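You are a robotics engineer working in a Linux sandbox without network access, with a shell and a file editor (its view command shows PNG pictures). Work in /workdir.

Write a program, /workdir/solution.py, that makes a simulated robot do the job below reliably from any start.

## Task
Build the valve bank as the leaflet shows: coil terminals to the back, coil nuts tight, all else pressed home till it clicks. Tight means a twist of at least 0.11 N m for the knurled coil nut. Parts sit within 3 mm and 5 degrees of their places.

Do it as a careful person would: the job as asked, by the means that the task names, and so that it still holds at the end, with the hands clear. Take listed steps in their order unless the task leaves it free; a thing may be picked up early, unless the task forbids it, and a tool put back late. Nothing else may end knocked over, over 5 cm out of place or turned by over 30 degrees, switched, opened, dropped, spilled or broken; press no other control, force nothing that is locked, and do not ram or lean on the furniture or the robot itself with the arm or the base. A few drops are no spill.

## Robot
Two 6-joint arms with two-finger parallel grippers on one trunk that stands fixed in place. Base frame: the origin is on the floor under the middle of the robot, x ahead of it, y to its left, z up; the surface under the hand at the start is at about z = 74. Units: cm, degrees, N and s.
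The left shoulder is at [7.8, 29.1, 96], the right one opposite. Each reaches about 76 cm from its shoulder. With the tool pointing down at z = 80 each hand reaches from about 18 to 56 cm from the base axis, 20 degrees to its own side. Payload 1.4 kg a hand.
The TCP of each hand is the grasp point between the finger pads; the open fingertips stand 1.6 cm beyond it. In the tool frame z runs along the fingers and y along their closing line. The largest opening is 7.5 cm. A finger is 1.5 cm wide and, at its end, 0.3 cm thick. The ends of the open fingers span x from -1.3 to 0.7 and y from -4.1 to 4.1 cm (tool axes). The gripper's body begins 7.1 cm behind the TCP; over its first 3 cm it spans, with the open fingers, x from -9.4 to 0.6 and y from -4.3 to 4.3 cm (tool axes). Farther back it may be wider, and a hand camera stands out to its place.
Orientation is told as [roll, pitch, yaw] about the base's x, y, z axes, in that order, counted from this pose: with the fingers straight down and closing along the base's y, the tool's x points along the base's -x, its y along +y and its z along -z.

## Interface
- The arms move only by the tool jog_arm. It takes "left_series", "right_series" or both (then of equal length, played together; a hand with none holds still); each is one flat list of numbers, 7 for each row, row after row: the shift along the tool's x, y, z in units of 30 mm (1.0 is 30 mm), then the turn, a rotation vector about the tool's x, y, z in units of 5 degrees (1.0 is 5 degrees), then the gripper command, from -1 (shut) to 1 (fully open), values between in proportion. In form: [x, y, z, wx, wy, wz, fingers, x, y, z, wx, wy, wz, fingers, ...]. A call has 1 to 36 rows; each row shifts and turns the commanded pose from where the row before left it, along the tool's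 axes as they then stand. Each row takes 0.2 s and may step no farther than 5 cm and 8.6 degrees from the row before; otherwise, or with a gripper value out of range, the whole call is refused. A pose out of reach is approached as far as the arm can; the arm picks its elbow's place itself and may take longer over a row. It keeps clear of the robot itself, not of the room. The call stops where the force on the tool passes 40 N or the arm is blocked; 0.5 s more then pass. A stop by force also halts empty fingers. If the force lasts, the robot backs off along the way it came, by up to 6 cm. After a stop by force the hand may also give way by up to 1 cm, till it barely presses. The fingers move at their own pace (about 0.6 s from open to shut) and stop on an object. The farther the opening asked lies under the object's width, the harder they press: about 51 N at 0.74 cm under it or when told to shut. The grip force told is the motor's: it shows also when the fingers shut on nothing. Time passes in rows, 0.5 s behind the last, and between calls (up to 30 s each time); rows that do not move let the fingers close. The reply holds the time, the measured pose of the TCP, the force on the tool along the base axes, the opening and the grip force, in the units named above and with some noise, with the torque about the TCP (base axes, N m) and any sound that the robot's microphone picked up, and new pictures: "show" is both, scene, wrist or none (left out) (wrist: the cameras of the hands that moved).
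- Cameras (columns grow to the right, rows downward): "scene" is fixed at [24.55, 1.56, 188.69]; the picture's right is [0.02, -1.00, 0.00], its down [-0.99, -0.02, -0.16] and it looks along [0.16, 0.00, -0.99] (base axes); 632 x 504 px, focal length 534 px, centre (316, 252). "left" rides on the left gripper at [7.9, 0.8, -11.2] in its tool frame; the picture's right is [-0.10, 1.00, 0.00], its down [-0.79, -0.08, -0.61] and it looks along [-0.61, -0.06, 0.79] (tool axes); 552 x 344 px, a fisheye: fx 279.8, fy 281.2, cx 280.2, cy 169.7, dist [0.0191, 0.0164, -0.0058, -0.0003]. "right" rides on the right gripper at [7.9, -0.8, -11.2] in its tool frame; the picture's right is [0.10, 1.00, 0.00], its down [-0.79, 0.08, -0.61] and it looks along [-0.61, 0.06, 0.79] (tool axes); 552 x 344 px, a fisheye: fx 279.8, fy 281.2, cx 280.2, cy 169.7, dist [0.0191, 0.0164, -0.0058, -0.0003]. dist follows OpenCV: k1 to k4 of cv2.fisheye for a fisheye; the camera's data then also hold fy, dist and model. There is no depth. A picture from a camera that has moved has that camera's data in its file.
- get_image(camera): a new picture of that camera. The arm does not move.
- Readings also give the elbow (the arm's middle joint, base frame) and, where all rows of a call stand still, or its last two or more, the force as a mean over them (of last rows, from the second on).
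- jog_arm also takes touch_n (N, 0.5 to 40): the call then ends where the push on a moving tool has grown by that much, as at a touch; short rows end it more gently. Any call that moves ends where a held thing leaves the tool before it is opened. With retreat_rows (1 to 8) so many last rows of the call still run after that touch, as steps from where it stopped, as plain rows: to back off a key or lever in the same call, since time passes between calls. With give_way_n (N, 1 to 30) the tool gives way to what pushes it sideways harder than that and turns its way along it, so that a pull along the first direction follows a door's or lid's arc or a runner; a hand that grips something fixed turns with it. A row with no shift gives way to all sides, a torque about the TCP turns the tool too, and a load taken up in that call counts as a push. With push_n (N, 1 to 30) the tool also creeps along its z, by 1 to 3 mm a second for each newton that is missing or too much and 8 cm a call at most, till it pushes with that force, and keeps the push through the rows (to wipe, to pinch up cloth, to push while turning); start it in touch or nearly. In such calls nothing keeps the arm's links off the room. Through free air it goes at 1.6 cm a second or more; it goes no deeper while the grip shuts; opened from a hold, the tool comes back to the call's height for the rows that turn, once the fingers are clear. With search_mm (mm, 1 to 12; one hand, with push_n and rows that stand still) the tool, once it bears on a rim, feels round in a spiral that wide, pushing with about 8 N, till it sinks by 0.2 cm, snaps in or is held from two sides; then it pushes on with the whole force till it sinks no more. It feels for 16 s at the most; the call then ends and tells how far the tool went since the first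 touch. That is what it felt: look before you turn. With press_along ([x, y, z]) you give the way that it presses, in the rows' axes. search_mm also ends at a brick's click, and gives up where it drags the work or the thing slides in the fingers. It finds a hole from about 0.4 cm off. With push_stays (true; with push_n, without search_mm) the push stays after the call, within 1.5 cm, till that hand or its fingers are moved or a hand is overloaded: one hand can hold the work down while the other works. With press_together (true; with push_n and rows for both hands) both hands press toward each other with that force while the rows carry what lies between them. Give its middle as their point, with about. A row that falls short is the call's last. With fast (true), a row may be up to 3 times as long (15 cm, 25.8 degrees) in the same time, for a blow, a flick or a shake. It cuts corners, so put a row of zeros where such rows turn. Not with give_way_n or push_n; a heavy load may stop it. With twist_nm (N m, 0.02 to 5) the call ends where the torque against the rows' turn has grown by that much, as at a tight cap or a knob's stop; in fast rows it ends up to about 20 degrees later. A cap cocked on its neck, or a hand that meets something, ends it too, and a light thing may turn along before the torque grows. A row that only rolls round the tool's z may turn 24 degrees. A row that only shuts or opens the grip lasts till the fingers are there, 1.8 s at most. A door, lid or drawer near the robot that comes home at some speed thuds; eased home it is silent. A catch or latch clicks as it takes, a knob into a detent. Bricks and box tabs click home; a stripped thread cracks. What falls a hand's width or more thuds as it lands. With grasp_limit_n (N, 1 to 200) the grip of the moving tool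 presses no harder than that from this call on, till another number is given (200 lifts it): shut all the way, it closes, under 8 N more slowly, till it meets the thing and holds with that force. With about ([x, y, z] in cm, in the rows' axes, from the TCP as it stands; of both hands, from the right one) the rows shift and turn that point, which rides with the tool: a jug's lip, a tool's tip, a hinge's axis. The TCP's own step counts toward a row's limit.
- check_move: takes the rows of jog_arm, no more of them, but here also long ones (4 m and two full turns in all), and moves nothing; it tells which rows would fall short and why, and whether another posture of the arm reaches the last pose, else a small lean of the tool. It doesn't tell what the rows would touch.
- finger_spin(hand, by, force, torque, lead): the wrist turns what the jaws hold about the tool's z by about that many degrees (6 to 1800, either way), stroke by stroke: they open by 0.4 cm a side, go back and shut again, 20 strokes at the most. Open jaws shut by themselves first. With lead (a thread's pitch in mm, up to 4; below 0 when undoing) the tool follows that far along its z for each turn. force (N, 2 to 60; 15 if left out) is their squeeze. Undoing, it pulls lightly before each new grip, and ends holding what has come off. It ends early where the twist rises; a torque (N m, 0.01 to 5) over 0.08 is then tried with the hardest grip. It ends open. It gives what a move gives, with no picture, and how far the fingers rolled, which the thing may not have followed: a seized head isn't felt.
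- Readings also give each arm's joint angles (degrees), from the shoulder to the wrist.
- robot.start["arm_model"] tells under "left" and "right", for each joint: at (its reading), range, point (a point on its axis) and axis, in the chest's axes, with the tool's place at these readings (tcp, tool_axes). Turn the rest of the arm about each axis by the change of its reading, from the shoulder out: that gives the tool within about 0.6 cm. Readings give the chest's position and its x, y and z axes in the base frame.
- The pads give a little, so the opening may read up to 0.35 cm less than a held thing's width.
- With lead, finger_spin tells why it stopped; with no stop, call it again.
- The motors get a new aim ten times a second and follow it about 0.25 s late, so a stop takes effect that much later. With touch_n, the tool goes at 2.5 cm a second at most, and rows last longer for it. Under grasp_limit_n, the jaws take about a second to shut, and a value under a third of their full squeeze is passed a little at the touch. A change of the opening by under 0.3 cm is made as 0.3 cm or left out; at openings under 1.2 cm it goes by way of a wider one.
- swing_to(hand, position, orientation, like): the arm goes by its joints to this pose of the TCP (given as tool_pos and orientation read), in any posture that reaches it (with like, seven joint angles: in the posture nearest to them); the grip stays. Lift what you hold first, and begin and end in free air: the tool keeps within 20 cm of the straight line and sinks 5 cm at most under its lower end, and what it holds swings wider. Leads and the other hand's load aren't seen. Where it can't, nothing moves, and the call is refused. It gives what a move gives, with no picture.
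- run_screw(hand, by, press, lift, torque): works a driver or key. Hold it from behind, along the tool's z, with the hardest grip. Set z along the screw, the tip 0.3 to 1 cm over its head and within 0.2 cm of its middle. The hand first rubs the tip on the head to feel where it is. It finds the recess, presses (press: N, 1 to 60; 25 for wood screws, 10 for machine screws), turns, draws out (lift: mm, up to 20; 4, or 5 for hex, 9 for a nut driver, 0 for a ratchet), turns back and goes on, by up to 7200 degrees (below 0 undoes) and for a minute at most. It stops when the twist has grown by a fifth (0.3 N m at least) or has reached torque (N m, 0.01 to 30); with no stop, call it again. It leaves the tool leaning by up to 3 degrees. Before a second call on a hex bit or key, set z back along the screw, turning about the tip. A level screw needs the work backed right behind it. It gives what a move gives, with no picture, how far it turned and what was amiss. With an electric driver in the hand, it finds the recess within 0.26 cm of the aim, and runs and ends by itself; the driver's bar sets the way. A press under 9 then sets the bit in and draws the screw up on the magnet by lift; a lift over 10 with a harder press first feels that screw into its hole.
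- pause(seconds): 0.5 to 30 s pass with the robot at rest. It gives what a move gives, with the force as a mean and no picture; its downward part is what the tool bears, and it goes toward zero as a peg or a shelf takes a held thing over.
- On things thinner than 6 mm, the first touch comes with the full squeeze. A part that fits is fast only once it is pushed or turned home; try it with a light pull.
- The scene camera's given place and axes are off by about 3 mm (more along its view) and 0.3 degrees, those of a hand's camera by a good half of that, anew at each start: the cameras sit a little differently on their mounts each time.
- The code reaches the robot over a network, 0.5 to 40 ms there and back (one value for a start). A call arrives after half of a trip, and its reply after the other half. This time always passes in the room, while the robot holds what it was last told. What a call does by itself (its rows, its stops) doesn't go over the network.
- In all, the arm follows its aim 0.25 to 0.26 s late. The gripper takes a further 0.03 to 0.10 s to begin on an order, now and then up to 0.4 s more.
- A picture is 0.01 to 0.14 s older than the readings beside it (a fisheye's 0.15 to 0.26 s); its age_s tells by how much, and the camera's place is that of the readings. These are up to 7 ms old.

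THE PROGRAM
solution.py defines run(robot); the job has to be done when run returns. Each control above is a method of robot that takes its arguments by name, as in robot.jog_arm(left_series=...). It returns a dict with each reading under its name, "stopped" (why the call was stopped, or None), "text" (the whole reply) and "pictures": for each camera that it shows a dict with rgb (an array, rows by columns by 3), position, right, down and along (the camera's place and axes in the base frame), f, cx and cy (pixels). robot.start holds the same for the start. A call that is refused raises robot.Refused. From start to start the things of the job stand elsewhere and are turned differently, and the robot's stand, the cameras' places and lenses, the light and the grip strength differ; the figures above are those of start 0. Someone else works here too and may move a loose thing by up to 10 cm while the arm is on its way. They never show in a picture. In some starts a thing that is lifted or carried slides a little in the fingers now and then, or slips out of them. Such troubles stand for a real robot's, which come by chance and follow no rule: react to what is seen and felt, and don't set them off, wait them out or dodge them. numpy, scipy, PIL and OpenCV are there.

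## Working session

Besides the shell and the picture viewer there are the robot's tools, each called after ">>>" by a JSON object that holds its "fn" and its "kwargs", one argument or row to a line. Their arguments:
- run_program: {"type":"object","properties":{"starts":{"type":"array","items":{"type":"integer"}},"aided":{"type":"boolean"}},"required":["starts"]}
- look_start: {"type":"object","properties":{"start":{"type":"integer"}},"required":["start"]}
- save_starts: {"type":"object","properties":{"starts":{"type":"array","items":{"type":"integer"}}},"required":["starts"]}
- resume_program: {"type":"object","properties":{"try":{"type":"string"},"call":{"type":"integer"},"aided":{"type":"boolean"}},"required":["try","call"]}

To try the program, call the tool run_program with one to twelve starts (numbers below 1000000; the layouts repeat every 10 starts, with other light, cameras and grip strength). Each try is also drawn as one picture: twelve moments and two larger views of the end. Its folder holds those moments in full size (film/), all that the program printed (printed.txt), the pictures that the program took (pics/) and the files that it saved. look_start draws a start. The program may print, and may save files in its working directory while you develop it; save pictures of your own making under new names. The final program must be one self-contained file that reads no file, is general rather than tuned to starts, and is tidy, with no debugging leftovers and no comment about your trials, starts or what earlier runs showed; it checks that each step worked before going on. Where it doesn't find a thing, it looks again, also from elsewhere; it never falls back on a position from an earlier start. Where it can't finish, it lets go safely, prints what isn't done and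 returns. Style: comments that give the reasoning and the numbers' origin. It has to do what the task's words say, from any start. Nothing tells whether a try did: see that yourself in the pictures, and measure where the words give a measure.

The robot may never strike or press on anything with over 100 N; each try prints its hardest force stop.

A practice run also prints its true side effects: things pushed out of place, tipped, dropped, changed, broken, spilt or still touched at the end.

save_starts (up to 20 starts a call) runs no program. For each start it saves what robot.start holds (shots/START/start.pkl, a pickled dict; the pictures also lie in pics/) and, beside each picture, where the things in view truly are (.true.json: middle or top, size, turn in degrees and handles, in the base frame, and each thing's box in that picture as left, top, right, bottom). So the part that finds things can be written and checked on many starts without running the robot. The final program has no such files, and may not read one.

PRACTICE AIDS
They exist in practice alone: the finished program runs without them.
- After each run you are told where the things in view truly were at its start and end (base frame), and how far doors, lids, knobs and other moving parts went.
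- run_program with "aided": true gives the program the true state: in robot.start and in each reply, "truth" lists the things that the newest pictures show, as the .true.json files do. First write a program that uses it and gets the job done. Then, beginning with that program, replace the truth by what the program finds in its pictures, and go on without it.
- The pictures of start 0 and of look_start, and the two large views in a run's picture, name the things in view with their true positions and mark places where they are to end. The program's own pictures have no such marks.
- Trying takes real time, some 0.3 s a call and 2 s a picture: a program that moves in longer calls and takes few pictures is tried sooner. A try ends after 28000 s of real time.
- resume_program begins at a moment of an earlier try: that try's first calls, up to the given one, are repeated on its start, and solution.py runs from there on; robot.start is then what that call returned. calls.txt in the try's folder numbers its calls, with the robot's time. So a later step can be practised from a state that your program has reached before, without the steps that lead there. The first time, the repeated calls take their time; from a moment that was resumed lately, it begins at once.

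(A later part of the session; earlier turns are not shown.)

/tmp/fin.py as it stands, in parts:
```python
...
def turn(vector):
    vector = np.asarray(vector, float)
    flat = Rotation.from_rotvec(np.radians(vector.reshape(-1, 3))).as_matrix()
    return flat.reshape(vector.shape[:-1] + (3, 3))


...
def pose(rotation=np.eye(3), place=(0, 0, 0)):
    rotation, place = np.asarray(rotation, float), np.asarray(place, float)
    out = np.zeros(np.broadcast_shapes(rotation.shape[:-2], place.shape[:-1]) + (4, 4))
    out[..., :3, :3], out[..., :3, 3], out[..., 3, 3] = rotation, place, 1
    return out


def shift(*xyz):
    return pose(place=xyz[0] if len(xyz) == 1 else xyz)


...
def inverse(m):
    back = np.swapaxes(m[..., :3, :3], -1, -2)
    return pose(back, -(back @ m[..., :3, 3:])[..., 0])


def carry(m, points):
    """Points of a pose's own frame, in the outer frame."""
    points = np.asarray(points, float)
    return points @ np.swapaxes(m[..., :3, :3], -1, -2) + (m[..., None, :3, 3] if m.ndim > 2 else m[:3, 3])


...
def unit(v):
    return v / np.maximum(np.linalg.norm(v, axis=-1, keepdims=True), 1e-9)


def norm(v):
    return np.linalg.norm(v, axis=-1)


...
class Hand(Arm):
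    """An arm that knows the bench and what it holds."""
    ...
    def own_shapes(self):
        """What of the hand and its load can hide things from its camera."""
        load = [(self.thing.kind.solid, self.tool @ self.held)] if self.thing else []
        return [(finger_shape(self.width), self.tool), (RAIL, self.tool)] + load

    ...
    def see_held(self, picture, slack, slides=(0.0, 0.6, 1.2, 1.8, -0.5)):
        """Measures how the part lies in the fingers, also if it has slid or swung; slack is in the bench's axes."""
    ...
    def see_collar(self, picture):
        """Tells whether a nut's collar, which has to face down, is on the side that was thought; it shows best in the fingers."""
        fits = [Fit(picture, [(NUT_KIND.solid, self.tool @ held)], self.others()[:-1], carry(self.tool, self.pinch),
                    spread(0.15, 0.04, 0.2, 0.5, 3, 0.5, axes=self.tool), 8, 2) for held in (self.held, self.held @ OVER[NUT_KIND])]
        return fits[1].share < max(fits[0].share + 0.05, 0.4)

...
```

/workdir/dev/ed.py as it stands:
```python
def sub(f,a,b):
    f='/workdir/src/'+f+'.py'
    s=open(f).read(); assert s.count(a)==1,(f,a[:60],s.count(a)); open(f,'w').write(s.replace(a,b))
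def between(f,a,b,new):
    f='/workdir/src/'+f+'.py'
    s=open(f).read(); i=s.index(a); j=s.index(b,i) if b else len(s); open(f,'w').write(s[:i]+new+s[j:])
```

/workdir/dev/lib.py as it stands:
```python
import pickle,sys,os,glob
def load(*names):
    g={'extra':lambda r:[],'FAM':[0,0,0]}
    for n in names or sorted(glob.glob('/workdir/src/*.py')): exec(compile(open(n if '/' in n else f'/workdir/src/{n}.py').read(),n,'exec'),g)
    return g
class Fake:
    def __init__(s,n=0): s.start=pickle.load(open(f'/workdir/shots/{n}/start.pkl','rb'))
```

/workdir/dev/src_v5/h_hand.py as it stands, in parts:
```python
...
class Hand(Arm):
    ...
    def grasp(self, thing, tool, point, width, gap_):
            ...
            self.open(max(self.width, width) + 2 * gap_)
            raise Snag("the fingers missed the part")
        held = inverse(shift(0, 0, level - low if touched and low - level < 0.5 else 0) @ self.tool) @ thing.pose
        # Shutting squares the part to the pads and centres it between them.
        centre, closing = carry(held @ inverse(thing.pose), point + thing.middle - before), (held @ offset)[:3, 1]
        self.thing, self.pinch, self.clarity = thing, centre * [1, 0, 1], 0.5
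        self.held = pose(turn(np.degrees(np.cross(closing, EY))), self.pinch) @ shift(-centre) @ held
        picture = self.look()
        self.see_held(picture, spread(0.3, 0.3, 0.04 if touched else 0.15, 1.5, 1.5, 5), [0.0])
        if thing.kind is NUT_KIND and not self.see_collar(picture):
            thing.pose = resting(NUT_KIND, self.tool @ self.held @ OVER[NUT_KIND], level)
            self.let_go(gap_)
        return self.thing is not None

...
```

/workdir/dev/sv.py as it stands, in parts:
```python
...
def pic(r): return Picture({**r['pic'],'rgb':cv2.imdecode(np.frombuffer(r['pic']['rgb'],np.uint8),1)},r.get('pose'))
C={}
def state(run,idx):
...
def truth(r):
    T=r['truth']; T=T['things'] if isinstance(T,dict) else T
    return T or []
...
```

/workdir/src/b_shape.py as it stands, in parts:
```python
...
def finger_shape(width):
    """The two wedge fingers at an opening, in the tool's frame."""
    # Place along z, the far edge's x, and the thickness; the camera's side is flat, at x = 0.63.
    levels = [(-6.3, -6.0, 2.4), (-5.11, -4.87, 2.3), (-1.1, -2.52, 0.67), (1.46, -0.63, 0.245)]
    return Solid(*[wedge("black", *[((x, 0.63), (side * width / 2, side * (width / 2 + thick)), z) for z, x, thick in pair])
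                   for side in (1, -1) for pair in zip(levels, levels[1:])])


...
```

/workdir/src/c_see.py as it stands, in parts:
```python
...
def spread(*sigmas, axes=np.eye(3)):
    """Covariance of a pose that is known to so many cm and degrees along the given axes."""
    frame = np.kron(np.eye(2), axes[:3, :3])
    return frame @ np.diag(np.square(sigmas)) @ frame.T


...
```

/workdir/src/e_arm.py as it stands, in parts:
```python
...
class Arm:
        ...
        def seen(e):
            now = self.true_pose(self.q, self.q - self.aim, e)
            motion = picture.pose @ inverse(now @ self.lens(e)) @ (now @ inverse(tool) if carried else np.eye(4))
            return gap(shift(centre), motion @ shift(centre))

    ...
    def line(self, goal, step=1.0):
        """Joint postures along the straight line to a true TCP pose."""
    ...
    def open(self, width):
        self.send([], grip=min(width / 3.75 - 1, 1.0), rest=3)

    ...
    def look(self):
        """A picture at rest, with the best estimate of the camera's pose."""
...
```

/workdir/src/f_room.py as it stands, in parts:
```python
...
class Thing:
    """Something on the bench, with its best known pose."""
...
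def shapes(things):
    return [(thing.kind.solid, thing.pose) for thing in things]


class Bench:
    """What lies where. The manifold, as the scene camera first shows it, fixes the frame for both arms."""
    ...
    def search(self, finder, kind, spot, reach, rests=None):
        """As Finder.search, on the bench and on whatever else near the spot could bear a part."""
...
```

```bash
cd /workdir; PYTHONPATH=dev python3 - <<'E'
from ed import *
between('h_hand','    def see_held(self','    def see_collar(self','''    def see_held(self, picture, slack, slides=(0.0, 0.6, 1.2, 1.8, -0.5), way=EZ):
        """Measures how the part lies in the fingers, also if it has swung, or slid against a way; slack is in the bench's axes."""
        self.check_load()
        kind, place, centre = self.thing.kind, self.tool @ self.held, carry(self.tool, self.pinch)
        others, closing = self.others()[:-1], self.tool[:3, 1]
        # Seen end on, a round part shows only its place; a fit would pass off any error in that as a swing.
        end_on = kind.round and abs(place[:3, 2] @ unit(centre - picture.pose[:3, 3])) > 0.9
        # The pads leave it free only to slide along them and to turn about the closing line.
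        pads = np.linalg.inv(spread(9, 0.04, 9, 0.5, 0.7 if end_on else 20, 0.5 if self.width > 1 else 5, axes=self.tool))
        along, best = unit(np.cross(closing, np.cross(closing, way))), (0.0, None, 0.0)
        for swing, slide in itertools.product((0,) if end_on else (0, 12, -12, 25, -25), slides):
            start = pose(turn(swing * closing), centre + slide * along) @ shift(-centre) @ place
            doubt = slack + (spread(0.15, 0.15, 0.3, 4, 4, 4) if swing or slide else 0)
            fit = Fit(picture, [(kind.solid, start)], others, centre, np.linalg.inv(np.linalg.inv(doubt) + pads), 8, 2)
            # A change has to match clearly better than no change.
            merit = fit.share * fit.count / (fit.count + 20) - 0.08 * bool(swing or slide) - 0.005 * abs(swing)
            if merit > best[0]:
                best = merit, fit.motion @ start, fit.share
                log('      held',swing,slide,round(fit.share,2),fit.count,gap(place,best[1])); self.fits.append(fit) #DEBUG
            if best[2] > 0.78 * self.clarity:
                break
        # Some 0.75 of a valve's or the plate's outline shows as a rule, but only 0.55 of a small or shiny part's.
        usual = 0.75 if kind.solid.radius > 3.5 else 0.5
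        if best[2] > 0.6 * usual:
            self.held, self.clarity = inverse(self.tool) @ best[1], max(best[2], usual)
        return best[2] > 0.6 * usual

''')
E
cat > dev/h2.py <<'E'
# in-hand fits at the grasp, redone offline
from sv import *
import sv,re
np.set_printoptions(precision=2)
K={k.name:k for k in GRIPS}
F=Fake(0); HS={s:Hand(F,s) for s in ('left','right')}
class H2(Hand):
    tool=None
    def __init__(s): pass
    def others(s,*b): return s.own_shapes()
    def check_load(s): pass
for f in sorted(sum([glob.glob('/workdir/runs/'+a+'*/log.txt') for a in sys.argv[2:]],[])):
    L=open(f).read().split('\n'); R=pickle.load(open(f[:-7]+'rec.pkl','rb')); o=[]
    for i,l in enumerate(L):
        m=re.match(r'    grasp (.*) width',l)
        if not m or not re.search(sys.argv[1],m[1]) or not L[i+1].startswith('    look'): continue
        idx=int(L[i+1].split()[1])
        if idx>=len(R): continue
        r=R[idx]; old=[x.split() for x in L[i+2:i+9] if x.startswith('      held')]
        if r['held'] is None or not old or not r['tag'].startswith('pick'): continue
        if os.environ.get('W') and float(old[0][3])>float(os.environ['W']): continue
        h=H2(); h.tool=r['tool']; h.width=r['width']; h.held=r['held']; k=K[m[1]]; h.thing=Thing(k,np.eye(4)); h.fits=[]
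        h.pinch=carry(h.held,[0,0,2.05] if k is STOPPER else k.solid.middle)*[1,0,1]; h.clarity=0.75 if k.solid.radius>3.5 else 0.5
        touched='touch True' in L[i-1]; P=pic(r); OUT.clear()
        flat=1-abs(unit(carry(h.tool,h.pinch)-P.pose[:3,3])[2])
        ok=h.see_held(P,spread(0.3,0.3,(0.04 if touched else 0.15)+0.3*flat**2,1.5,1.5,5),(0,0.8,-0.8,1.6,-1.6),np.cross(h.tool[:3,1],EZ))
        new=OUT[-1] if OUT else None
        T=[x['tilt'] for x in truth(r) if m[1].split()[-1] in x['name'] and norm(np.array(x['centre'])-r['tool'][:3,3])<5]
        print(f[14:26],idx,m[1][:8],'flat',round(flat,2),'old',old[0][3],'new',ok,*(new[1:] if new else []),'tilt',round(np.degrees(np.arccos((h.tool@h.held)[2,2]))),T,flush=True)
E
cd dev; (W=0.42 python3 h2.py 'stopper|nipple|silencer|coil|nut' 029_ > /tmp/a.txt &  W=0.62 python3 h2.py 'valve|plate' 029_ 028_ > /tmp/b.txt; W=0.42 python3 h2.py 'stopper|nipple|silencer|coil|nut' 028_ 027_ >> /tmp/b.txt; wait); cat /tmp/a.txt /tmp/b.txt | sed 's/  */ /g'
```

```text
029_start11/ 268 nipple flat 0.0 old 0.4 new True 0 0 0.39 153 [-0.02 0.03 0. -0.1 -0.03 -0.04] tilt 90 []
029_start12/ 9 nipple flat 0.61 old 0.14 new True 0 -1.6 0.4 102 [ 1.56 0.23 -0.1 -0.3 2.13 0.03] tilt 92 []
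029_start12/ 318 stopper flat 0.38 old 0.3 new True 0 -0.8 0.58 77 [ 0.73 0.02 0.03 -0.07 2.8 0.03] tilt 93 [90]
029_start13/ 194 stopper flat 0.88 old 0.4 new True 0 0 0.73 34 [-0. 0.02 0.12 0.01 0.01 -0.02] tilt 90 [89]
029_start13/ 201 stopper flat 0.26 old 0.41 new True 0 0 0.42 84 [ 0.14 -0.1 0.01 0.08 0.12 0.04] tilt 90 [91]
029_start13/ 257 silencer flat 0.15 old 0.23 new False 0 0 0.15 206 [-0.01 -0.04 -0.05 0. 0.02 0.01] tilt 90 []
029_start13/ 273 nipple flat 0.0 old 0.36 new True 0 0 0.36 155 [-0.02 0.1 0.01 -0.24 0. -0.15] tilt 90 []
029_start16/ 13 coil flat 0.66 old 0.29 new True 0 0 0.36 245 [ 0.52 0.18 0.29 -0.17 0.48 -0.12] tilt 1 [12]
029_start16/ 17 coil flat 0.65 old 0.2 new False 0 0 0.23 213 [-0.01 0.07 0.3 -0.01 -0.18 0.05] tilt 1 [12]
029_start16/ 260 nipple flat 0.0 old 0.42 new True 0 0 0.41 161 [-0.02 0.06 0. -0.01 -0.01 0.06] tilt 90 []
029_start17/ 234 stopper flat 0.85 old 0.2 new True 0 -0.8 0.64 25 [ 0.79 0.39 0.28 -0. 0.01 -0.01] tilt 90 [89]
029_start17/ 272 silencer flat 0.67 old 0.29 new True 0 0.8 0.4 139 [-0.63 -0.43 0.13 0.02 -0.03 0. ] tilt 90 []
029_start18/ 182 nut flat 0.87 old 0.35 new True 0 -1.6 0.56 69 [ 1.34 -0.87 -0.46 0.68 1.04 -0. ] tilt 179 [180]
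029_start18/ 277 silencer flat 0.38 old 0.41 new True 0 0 0.42 201 [ 0.08 0.04 0.03 -0.05 0.16 -0.02] tilt 90 []
029_start19/ 201 stopper flat 0.85 old 0.34 new True 0 0 0.6 45 [-0.01 -0. -0.17 -0.02 0. 0.01] tilt 90 [90]
029_start19/ 223 stopper flat 0.86 old 0.27 new True 0 0 0.46 30 [-0.01 0.01 0.18 -0.01 0. -0.01] tilt 90 [89]
029_start19/ 283 nipple flat 0.0 old 0.41 new True 0 0 0.4 156 [-0.04 -0. 0.01 -0.21 -0. -0.13] tilt 90 []
028_start0/l 9 yellow v flat 0.67 old 0.42 new False 0 0 0.35 816 [-0.1 0.24 0.14 0.58 -0.7 0.38] tilt 90 [77]
028_start0/l 48 orange v flat 0.01 old 0.56 new True 12 0 0.74 452 [-0.05 0.01 0.49 8.87 2.34 -0.32] tilt 99 [90]
028_start1/l 41 yellow v flat 0.01 old 0.61 new True 0 0 0.64 425 [ 0.07 -0.02 -0.05 0.08 0.28 0.28] tilt 90 [90]
028_start1/l 61 orange v flat 0.47 old 0.62 new True 0 0 0.62 604 [-0.08 0.25 0.05 1.56 0.7 -0.01] tilt 2 [0]
028_start7/l 30 green va flat 0.48 old 0.57 new True 0 0 0.57 618 [-0.05 -0.01 0.19 0.6 0.59 -0.03] tilt 1 [0]
028_start8/l 44 green va flat 0.0 old 0.62 new True 0 0 0.59 443 [ 0.03 0.01 0.35 1.01 -0.57 -0.27] tilt 91 [90]
028_start8/l 73 orange v flat 0.04 old 0.5 new True 0 0 0.49 706 [-0.1 0.02 -0.11 -1.52 -0.32 0.94] tilt 88 [90]
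029_start10/ 9 yellow v flat 0.67 old 0.55 new True 0 0 0.69 871 [ 0.04 -0.07 -0.35 0.53 1.03 -1.03] tilt 90 [90]
029_start10/ 44 orange v flat 0.77 old 0.27 new False 0 0.8 0.36 604 [-0.65 -0.96 0.44 3.38 -0.85 -0.68] tilt 90 [94]
029_start12/ 152 green va flat 0.61 old 0.49 new True 0 0 0.49 663 [-0.19 0.07 -0.06 0.34 0.93 -0.24] tilt 1 [0]
029_start13/ 53 orange v flat 0.03 old 0.57 new True -12 0 0.66 679 [-0.02 -0.05 -0.27 -0.54 0.59 0.16] tilt 91 [90]
029_start16/ 43 yellow v flat 0.49 old 0.32 new True 12 0 0.46 764 [-0.26 0.98 0.45 12.97 3.88 0.08] tilt 14 [11]
029_start17/ 33 green va flat 0.48 old 0.52 new True 0 0 0.52 687 [ 0.03 -0.03 0.08 -1.16 -0.92 0.51] tilt 2 [0]
027_start4/l 192 stopper flat 0.7 old 0.06 new True 0 0 0.81 36 [ 0.01 0.25 0.25 -0.01 0. -0.01] tilt 90 [92]
027_start5/l 220 nipple flat 0.0 old 0.42 new True 0 0 0.47 156 [ 0.01 -0.04 0. 0.02 -0.01 -0.17] tilt 90 []
027_start6/l 13 coil flat 0.73 old 0.24 new False 0 0 0.29 246 [ 0.06 0.04 0.11 -0.16 0.41 -0.12] tilt 0 [13]
027_start8/l 487 nipple flat 0.0 old 0.33 new True 0 0 0.32 156 [ 0. 0.15 0. -0.05 -0. 0.04] tilt 90 []
028_start0/l 207 stopper flat 0.88 old 0.36 new True 0 0 0.33 64 [ 0. -0.01 -0.03 0. 0. 0. ] tilt 90 [90]
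028_start0/l 219 stopper flat 0.87 old 0.37 new True 0 0 0.36 68 [ 0.02 -0.03 0.02 -0. -0. 0.01] tilt 90 [90]
028_start0/l 288 nipple flat 0.0 old 0.39 new True 0 0 0.39 160 [ 0. 0.02 -0. -0.01 -0.01 -0.12] tilt 90 []
028_start1/l 209 stopper flat 0.26 old 0.39 new True 12 0 0.57 94 [-0.03 0.05 0.43 4.65 6.53 -0.07] tilt 98 [88]
028_start1/l 239 stopper flat 0.86 old 0.39 new True 0 0 0.42 75 [-0.01 -0.02 0.03 -0.03 0.01 0.01] tilt 90 [90]
028_start1/l 350 nipple flat 0.0 old 0.38 new True 0 0 0.38 153 [-0.04 0.13 0. 0.04 0.01 0.01] tilt 90 []
028_start1/l 360 stopper flat 0.52 old 0.26 new True 0 0.8 0.44 117 [-0.69 0.22 0.07 0. 0.01 -0.02] tilt 90 [90]
028_start1/l 372 stopper flat 0.87 old 0.34 new True 0 0.8 0.48 82 [ 0.02 -0.82 0.1 -0.01 0. 0.11] tilt 90 [92]
028_start1/l 384 stopper flat 0.87 old 0.41 new True 0 0 0.42 71 [ 0.01 -0.05 0.03 -0.01 0. 0.01] tilt 90 [91]
028_start1/l 409 stopper flat 0.88 old 0.33 new True 0 0 0.41 72 [-0. -0.07 0.05 -0.01 0. 0. ] tilt 90 [89]
028_start1/l 430 stopper flat 0.01 old 0.4 new True 0 0 0.41 53 [-0.02 -0.21 0. 0.03 -0. -0.02] tilt 90 [87]
028_start7/l 79 coil flat 0.84 old 0.39 new True 0 0 0.39 95 [-0.05 0.05 0.07 0.01 0. -0.12] tilt 1 [0]
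028_start7/l 219 stopper flat 0.68 old 0.36 new True 0 -0.8 0.4 68 [ 0.4 -0.66 -0.09 0.05 0.03 0.02] tilt 90 [91]
028_start7/l 244 stopper flat 0.55 old 0.38 new True 0 0 0.41 92 [-0.03 0.01 0. 0.29 0.54 0.01] tilt 91 [90]
028_start7/l 302 nipple flat 0.0 old 0.36 new True 0 0 0.35 154 [ 0.04 0. -0. -0.01 -0.07 0.04] tilt 90 []
028_start8/l 236 stopper flat 0.53 old 0.37 new True 0 0 0.39 91 [ 0.2 -0.12 0.1 0.21 0.36 0.04] tilt 90 [90]
028_start8/l 247 stopper flat 0.53 old 0.37 new True 0 0 0.37 94 [ 0.06 -0.06 0.03 0.25 0.25 -0.01] tilt 90 [90]
028_start8/l 258 stopper flat 0.53 old 0.41 new True 0 0 0.38 94 [ 0.02 -0. 0.01 0.43 0.45 -0.05] tilt 91 [89]
028_start8/l 279 stopper flat 0.53 old 0.42 new True 0 0 0.43 103 [-0.2 0.13 -0.01 0.17 0.31 -0.04] tilt 90 [90]
028_start8/l 328 stopper flat 0.27 old 0.36 new True 0 0.8 0.5 117 [-0.61 0.32 0.09 0.16 0.3 0.02] tilt 90 [90]
028_start8/l 345 stopper flat 0.54 old 0.41 new True 0 0 0.45 104 [-0.29 0.18 -0.07 0.2 0.35 -0.05] tilt 90 [90]
028_start8/l 356 stopper flat 0.53 old 0.4 new True 0 0 0.41 103 [-0.07 0.05 -0.01 0.24 0.43 -0.02] tilt 90 [90]
028_start8/l 378 stopper flat 0.54 old 0.41 new True 0 0 0.39 98 [-0.05 0.02 -0. 0.21 0.37 0.01] tilt 90 [90]
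028_start8/l 389 stopper flat 0.53 old 0.42 new True 0 0 0.41 100 [-0.15 0.08 -0.03 0.24 0.44 0.01] tilt 90 [90]
028_start8/l 469 stopper flat 0.54 old 0.41 new True 0 0 0.43 98 [ 0.07 -0.03 0.08 0.46 0.47 -0.07] tilt 91 [90]
028_start8/l 480 stopper flat 0.53 old 0.36 new True 0 0 0.35 93 [ 0.04 -0.03 0.02 0.27 0.27 -0.01] tilt 90 [90]
028_start8/l 541 nipple flat 0.0 old 0.42 new True 0 0 0.42 158 [-0.03 0.25 0.01 -0.19 -0. -0.06] tilt 90 []
028_start8/l 555 stopper flat 0.26 old 0.42 new True 0 0 0.42 54 [ 0.05 -0.2 0.01 0.04 0.01 -0.05] tilt 90 [90]
028_start8/l 561 stopper flat 0.69 old 0.41 new True 0 0 0.54 91 [ 0.06 -0.04 0.15 0.12 0.08 -0.03] tilt 90 [90]
028_start8/l 575 stopper flat 0.69 old 0.4 new True 0 0 0.42 97 [ 0.03 -0.05 0.1 0.09 0.03 0.01] tilt 90 [89]
028_start8/l 582 stopper flat 0.69 old 0.39 new True 0 0 0.46 94 [ 0.04 -0.09 0.13 0.08 0.02 0.02] tilt 90 [89]
```

```bash
cd /workdir; PYTHONPATH=dev python3 - <<'E'
from ed import *
between('h_hand','    def see_held(self','    def see_collar(self','''    def see_held(self, picture, slack, slides=(0.0, 0.6, 1.2, 1.8, -0.5), may_swing=True):
        """Measures how the part lies in the fingers, also if it has slid or swung; slack is in the bench's axes."""
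        self.check_load()
        kind, place, centre = self.thing.kind, self.tool @ self.held, carry(self.tool, self.pinch)
        others, closing = self.others()[:-1], self.tool[:3, 1]
        # Seen end on, a round part shows only its place; a fit would pass off any error in that as a swing.
        may_swing &= not kind.round or abs(place[:3, 2] @ unit(centre - picture.pose[:3, 3])) < 0.9
        # The pads leave it free only to slide along them and to turn about the closing line.
        pads = np.linalg.inv(spread(9, 0.04, 9, 0.5, 20 if may_swing else 0.8, 0.5 if self.width > 1 else 5, axes=self.tool))
        down, best = unit(np.cross(closing, np.cross(closing, EZ))), (0.0, None, 0.0)
        # As a rule some 0.8 of a valve's or the plate's outline shows, but only 0.55 of a small or shiny part's.
        least = 0.52 if kind.solid.radius > 3.5 else 0.3
        for swing, slide in itertools.product((0, 12, -12, 25, -25) if may_swing else (0,), slides):
            start = pose(turn(swing * closing), centre + slide * down) @ shift(-centre) @ place
            doubt = slack + (spread(0.15, 0.15, 0.3, 4, 4, 4) if swing or slide else 0)
            fit = Fit(picture, [(kind.solid, start)], others, centre, np.linalg.inv(np.linalg.inv(doubt) + pads), 8, 2)
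            # A change has to match clearly better than no change.
            merit = fit.share * fit.count / (fit.count + 20) - 0.08 * bool(swing or slide) - 0.005 * abs(swing)
            if merit > best[0]:
                best = merit, fit.motion @ start, fit.share
                log('      held',swing,slide,round(fit.share,2),fit.count,gap(place,best[1])); self.fits.append(fit) #DEBUG
            if best[2] > max(0.78 * self.clarity, least):
                break
        if best[2] > least:
            self.held, self.clarity = inverse(self.tool) @ best[1], max(best[2], 0.5)
        return best[2] > least

''')
sub('h_hand','''        self.see_held(picture, spread(0.3, 0.3, 0.04 if touched else 0.15, 1.5, 1.5, 5), [0.0])
''','''        # The known height tells the distance along a steep line of sight; a level one tells the height better itself.
        height = (0.04 if touched else 0.15) + 0.3 * (1 + unit(point - picture.pose[:3, 3])[2]) ** 2
        self.see_held(picture, spread(0.3, 0.3, height, 1.5, 1.5, 5), (0.0, 0.35, -0.35), not thing.kind.round)
''')
E
sed -i 's/,(0,0.8,-0.8,1.6,-1.6),np.cross(h.tool\[:3,1\],EZ))/,(0,0.35,-0.35),not k.round)/; s/h.clarity=0.75 if k.solid.radius>3.5 else 0.5/h.clarity=0.5/' dev/h2.py
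cd dev; (W=0.39 python3 h2.py 'stopper|nipple|silencer|coil|nut' 029_ 027_ > /tmp/a.txt &  W=0.55 python3 h2.py 'valve|plate' 029_ 028_ > /tmp/b.txt; W=0.37 python3 h2.py 'stopper|nipple|silencer|coil|nut' 028_ >> /tmp/b.txt; wait); cat /tmp/a.txt /tmp/b.txt | sed 's/  */ /g'
```

```text
027_start4/l 192 stopper flat 0.7 old 0.06 new True 0 0 0.81 36 [ 0.01 0.25 0.25 -0.02 0. -0.01] tilt 90 [92]
027_start6/l 13 coil flat 0.73 old 0.24 new False 0 0 0.29 246 [ 0.06 0.04 0.11 -0.16 0.41 -0.12] tilt 0 [13]
027_start8/l 487 nipple flat 0.0 old 0.33 new True 0 0 0.32 156 [ 0. 0.15 0. -0.01 -0. 0.04] tilt 90 []
029_start12/ 9 nipple flat 0.61 old 0.14 new False 0 0 0.23 165 [-0.21 -0.04 -0.2 0. 0.05 -0. ] tilt 90 []
029_start12/ 318 stopper flat 0.38 old 0.3 new False 0 0 0.3 92 [ 0.16 0. 0.01 -0. 0.08 0. ] tilt 90 [90]
029_start13/ 257 silencer flat 0.15 old 0.23 new False 0 0 0.15 206 [-0.01 -0.04 -0.05 0. 0.02 0.01] tilt 90 []
029_start13/ 273 nipple flat 0.0 old 0.36 new True 0 0 0.36 155 [-0.02 0.1 0. -0.05 0. -0.15] tilt 90 []
029_start16/ 13 coil flat 0.66 old 0.29 new True 0 0 0.36 245 [ 0.52 0.18 0.29 -0.17 0.48 -0.12] tilt 1 [12]
029_start16/ 17 coil flat 0.65 old 0.2 new False 0 0 0.23 213 [-0.01 0.07 0.3 -0.01 -0.18 0.05] tilt 1 [12]
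029_start17/ 234 stopper flat 0.85 old 0.2 new True 0 -0.35 0.81 28 [-0.09 -0.03 0.47 -0.01 -0.01 -0.02] tilt 90 [89]
029_start17/ 272 silencer flat 0.67 old 0.29 new True 0 0.35 0.42 126 [ 0.04 0.02 -0.09 0.04 -0.06 -0.01] tilt 90 []
029_start18/ 182 nut flat 0.87 old 0.35 new True 0 0 0.4 98 [-0.05 0.03 -0.13 -0.01 -0.01 0. ] tilt 180 [180]
029_start19/ 201 stopper flat 0.85 old 0.34 new True 0 0 0.6 45 [-0.01 -0. -0.17 -0.03 0. 0.01] tilt 90 [90]
029_start19/ 223 stopper flat 0.86 old 0.27 new True 0 0 0.46 30 [-0.01 0. 0.18 -0.02 0. -0.01] tilt 90 [89]
028_start0/l 9 yellow v flat 0.67 old 0.42 new False 0 -0.35 0.45 929 [-0.19 -0.23 0.35 -0.97 -0.18 0.06] tilt 90 [77]
028_start8/l 73 orange v flat 0.04 old 0.5 new False 0 0 0.49 706 [-0.1 0.02 -0.11 -1.52 -0.32 0.94] tilt 90 [90]
029_start10/ 9 yellow v flat 0.67 old 0.55 new True 0 0 0.69 871 [ 0.04 -0.07 -0.35 0.53 1.03 -1.03] tilt 90 [90]
029_start10/ 44 orange v flat 0.77 old 0.27 new False 0 0 0.27 515 [ 0.05 0.09 0.26 3.12 -0.81 -0.56] tilt 90 [94]
029_start12/ 152 green va flat 0.61 old 0.49 new False 0 0 0.49 663 [-0.19 0.07 -0.06 0.34 0.93 -0.24] tilt 0 [0]
029_start16/ 43 yellow v flat 0.49 old 0.32 new False 12 0 0.46 764 [-0.26 0.98 0.45 12.97 3.88 0.08] tilt 0 [11]
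029_start17/ 33 green va flat 0.48 old 0.52 new True 0 0 0.52 687 [ 0.03 -0.03 0.08 -1.16 -0.92 0.51] tilt 2 [0]
028_start0/l 207 stopper flat 0.88 old 0.36 new True 0 0 0.33 64 [ 0. -0. -0.03 0. 0. 0.01] tilt 90 [90]
028_start0/l 219 stopper flat 0.87 old 0.37 new True 0 0 0.37 69 [ 0.02 -0.02 0.01 0. 0. 0.01] tilt 90 [90]
028_start1/l 360 stopper flat 0.52 old 0.26 new True 0 0.35 0.42 96 [ 0.1 -0.01 -0.31 0.04 0.08 -0.04] tilt 90 [90]
028_start1/l 372 stopper flat 0.87 old 0.34 new True 0 0 0.39 72 [-0.01 -0.09 -0.04 0. -0. -0.02] tilt 90 [92]
028_start1/l 409 stopper flat 0.88 old 0.33 new True 0 0 0.41 72 [-0. -0.07 0.05 -0.01 0. 0. ] tilt 90 [89]
028_start7/l 219 stopper flat 0.68 old 0.36 new False 0 0 0.29 85 [ 0.07 -0.13 0.09 0.13 0.07 -0.01] tilt 90 [91]
028_start7/l 302 nipple flat 0.0 old 0.36 new True 0 0.35 0.47 152 [ 0.01 -0.01 -0.49 0. -0. 0.21] tilt 90 []
028_start8/l 236 stopper flat 0.53 old 0.37 new True 0 0 0.39 91 [ 0.22 -0.13 0.08 0.06 0.1 0.03] tilt 90 [90]
028_start8/l 247 stopper flat 0.53 old 0.37 new True 0 0 0.36 94 [ 0.06 -0.06 0.02 0.05 0.05 -0. ] tilt 90 [90]
028_start8/l 328 stopper flat 0.27 old 0.36 new True 0 0.35 0.57 96 [-0.1 0.03 -0.48 0.02 0.08 0.05] tilt 90 [90]
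028_start8/l 480 stopper flat 0.53 old 0.36 new True 0 0 0.33 93 [ 0.04 -0.03 0.01 0.06 0.06 -0.01] tilt 90 [90]
```

```bash
cd /workdir; cat > dev/h3.py <<'E'
import re,glob,collections,numpy as np,pickle
Fi=collections.defaultdict(list); low=collections.defaultdict(list)
for f in sorted(glob.glob('/workdir/runs/02[6-9]*/log.txt')):
    L=open(f).read().split('\n'); R=None
    for i,l in enumerate(L):
        if l.startswith('    look'): look=l.split()
        m=re.match(r'      fitted (.*) (\d\.\d+) (\d\.\d+) (\d+) ',l)
        if m and not L[i+1].startswith('      fitted'):
            n=m[1]; k='nut' if n.startswith('nut') else 'coil' if n.startswith('coil') else 'stopper' if n.startswith('stopper') else n.split()[-1]
            Fi[k].append(float(m[3]))
        m=re.match(r'      rest \d (\S+) (\S+) (\S+)',l)
        if m: last=float(m[2]) if not L[i-1].startswith('      rest') else last
        m=re.match(r'      find (.*) \[',l)
        if m and L[i-1].startswith('      rest') and last<1.1: low[f[14:26].rstrip('/l'),m[1]].append(f"{look[1]}{look[2][0]}:{last}")
for k in Fi: print(k,len(Fi[k]),np.sort(Fi[k])[:8],np.median(Fi[k]))
for k in low: print(k,' '.join(low[k][:14]))
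E
python3 dev/h3.py
```

```text
valve 71 [0.44 0.77 0.82 0.82 0.83 0.83 0.83 0.83] 0.88
plate 14 [0.96 0.97 0.97 0.97 0.98 0.98 0.98 0.98] 0.98
coil 63 [0.58 0.65 0.67 0.68 0.69 0.71 0.71 0.71] 0.8
nut 122 [0.47 0.53 0.56 0.56 0.59 0.6  0.62 0.63] 0.84
stopper 68 [0.4  0.41 0.41 0.41 0.41 0.44 0.45 0.47] 0.775
silencer 44 [0.45 0.45 0.47 0.49 0.49 0.52 0.52 0.52] 0.595
gauge 19 [0.53 0.62 0.62 0.66 0.71 0.73 0.74 0.75] 0.76
nipple 28 [0.4  0.46 0.48 0.48 0.49 0.49 0.5  0.5 ] 0.545
('027_start8', 'nut') 36c:0.94 263c:0.46 264c:0.7 266c:0.41 267c:0.68 296c:1.02 297c:1.08 326c:0.97 327c:1.05
('028_start1', 'orange valve') 55p:1.02
('028_start8', 'nut') 18c:0.91
('028_start8', 'stopper') 453c:0.63
('029_start11', 'orange valve') 48p:0.63 57p:0.77
('029_start12', 'nut') 425c:1.07 426c:1.06 463c:1.03
('029_start13', 'silencer') 224p:0.25 226c:0.47 229c:0.55 230c:0.73 234c:0.69 237c:0.69
('029_start16', 'yellow valve') 70c:0.59 71c:0.64 73c:0.3 75c:0.62 77c:0.44 79c:0.54 81c:0.31 82c:0.59 83c:0.5 94c:0.56 264c:0.59 272p:0.54 273c:0.5 274c:0.43
('029_start17', 'yellow valve') 37p:0.98 40p:0.73
('029_start17', 'silencer') 268c:0.24
```

```bash
cd /workdir; cat > dev/h4.py <<'E'
# see_fitted on empty seats
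from sv import *
import collections
def state2(run,idx):
    d=glob.glob('/workdir/runs/'+run+'*')[0]
    if d not in C: R=pickle.load(open(d+'/rec.pkl','rb')); C[d]=R,Bench(pic(R[0]),[])
    return state(run,idx)
E=collections.defaultdict(list)
for run in sys.argv[1:]:
    R,B,steps=state2(run,0); seen=set()
    for idx,r in enumerate(R):
        if not r['tag'].startswith('check') or r['tag'] in seen: continue
        seen.add(r['tag'])
        R,B,steps=state2(run,idx); P=pic(r); own=[(finger_shape(r['width']),r['tool']),(RAIL,r['tool'])]
        m=B.manifold; cc=carry(m.pose,[0,np.clip(carry(inverse(m.pose),r['tool'][:3,3])[1],-15,15),DECK])
        f=Fit(P,shapes([m]),shapes(B.built)+own,cc,spread(.3,.3,.3,1,1,1),10,5); P.pose=inverse(f.motion)@P.pose
        for s in steps:
            if s.thing or not all(h.thing for h in s.hosts) or norm((s.seat[:3,3]-r['tool'][:3,3])[:2])>7: continue
            best=0
            for high in np.arange(0,min(s.depth,1.3)+0.1,0.4):
                place=shift(0,0,high)@s.seat
                fit=Fit(P,[(s.kind.solid,place)],shapes([m]+B.built)+own,place[:3,3],spread(0.07,0.07,0.2,2,2,3),4,2)
                if fit.count>20: best=max(best,fit.share)
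            E[s.kind.name.split()[-1]].append(round(best,2))
for k in E: print(k,len(E[k]),np.array2string(np.sort(E[k])[::-1][:10],precision=2))
E
cd dev; (python3 h4.py 029_start10 029_start11 028_start1 027_start4 > /tmp/a.txt &  python3 h4.py 027_start5 029_start18 029_start19 028_start0 > /tmp/b.txt; wait); cat /tmp/a.txt /tmp/b.txt
```

```text
valve 12 [0.06 0.06 0.06 0.06 0.06 0.06 0.06 0.06 0.05 0.05]
coil 44 [0.3  0.3  0.29 0.29 0.29 0.28 0.27 0.26 0.26 0.26]
gauge 12 [0.2  0.18 0.17 0.09 0.08 0.08 0.06 0.05 0.05 0.04]
nipple 13 [0.21 0.18 0.16 0.15 0.15 0.15 0.14 0.13 0.13 0.13]
stopper 56 [0.31 0.3  0.29 0.27 0.26 0.26 0.25 0.25 0.25 0.25]
plate 4 [0.08 0.07 0.07 0.07]
silencer 12 [0.31 0.29 0.28 0.28 0.28 0.28 0.24 0.22 0.14 0.14]
nut 40 [0.42 0.38 0.37 0.36 0.34 0.33 0.32 0.3  0.3  0.28]
valve 12 [0.09 0.07 0.07 0.07 0.07 0.06 0.06 0.05 0.05 0.05]
coil 44 [0.32 0.31 0.3  0.29 0.28 0.27 0.27 0.25 0.25 0.24]
gauge 12 [0.08 0.07 0.06 0.05 0.05 0.04 0.04 0.04 0.03 0.03]
nipple 12 [0.18 0.17 0.16 0.16 0.15 0.14 0.12 0.11 0.11 0.  ]
stopper 58 [0.38 0.33 0.31 0.29 0.27 0.27 0.25 0.25 0.24 0.24]
plate 4 [0.09 0.09 0.07 0.07]
silencer 12 [0.34 0.31 0.29 0.25 0.25 0.24 0.24 0.24 0.22 0.13]
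nut 40 [0.42 0.41 0.41 0.4  0.4  0.37 0.35 0.34 0.33 0.33]
```

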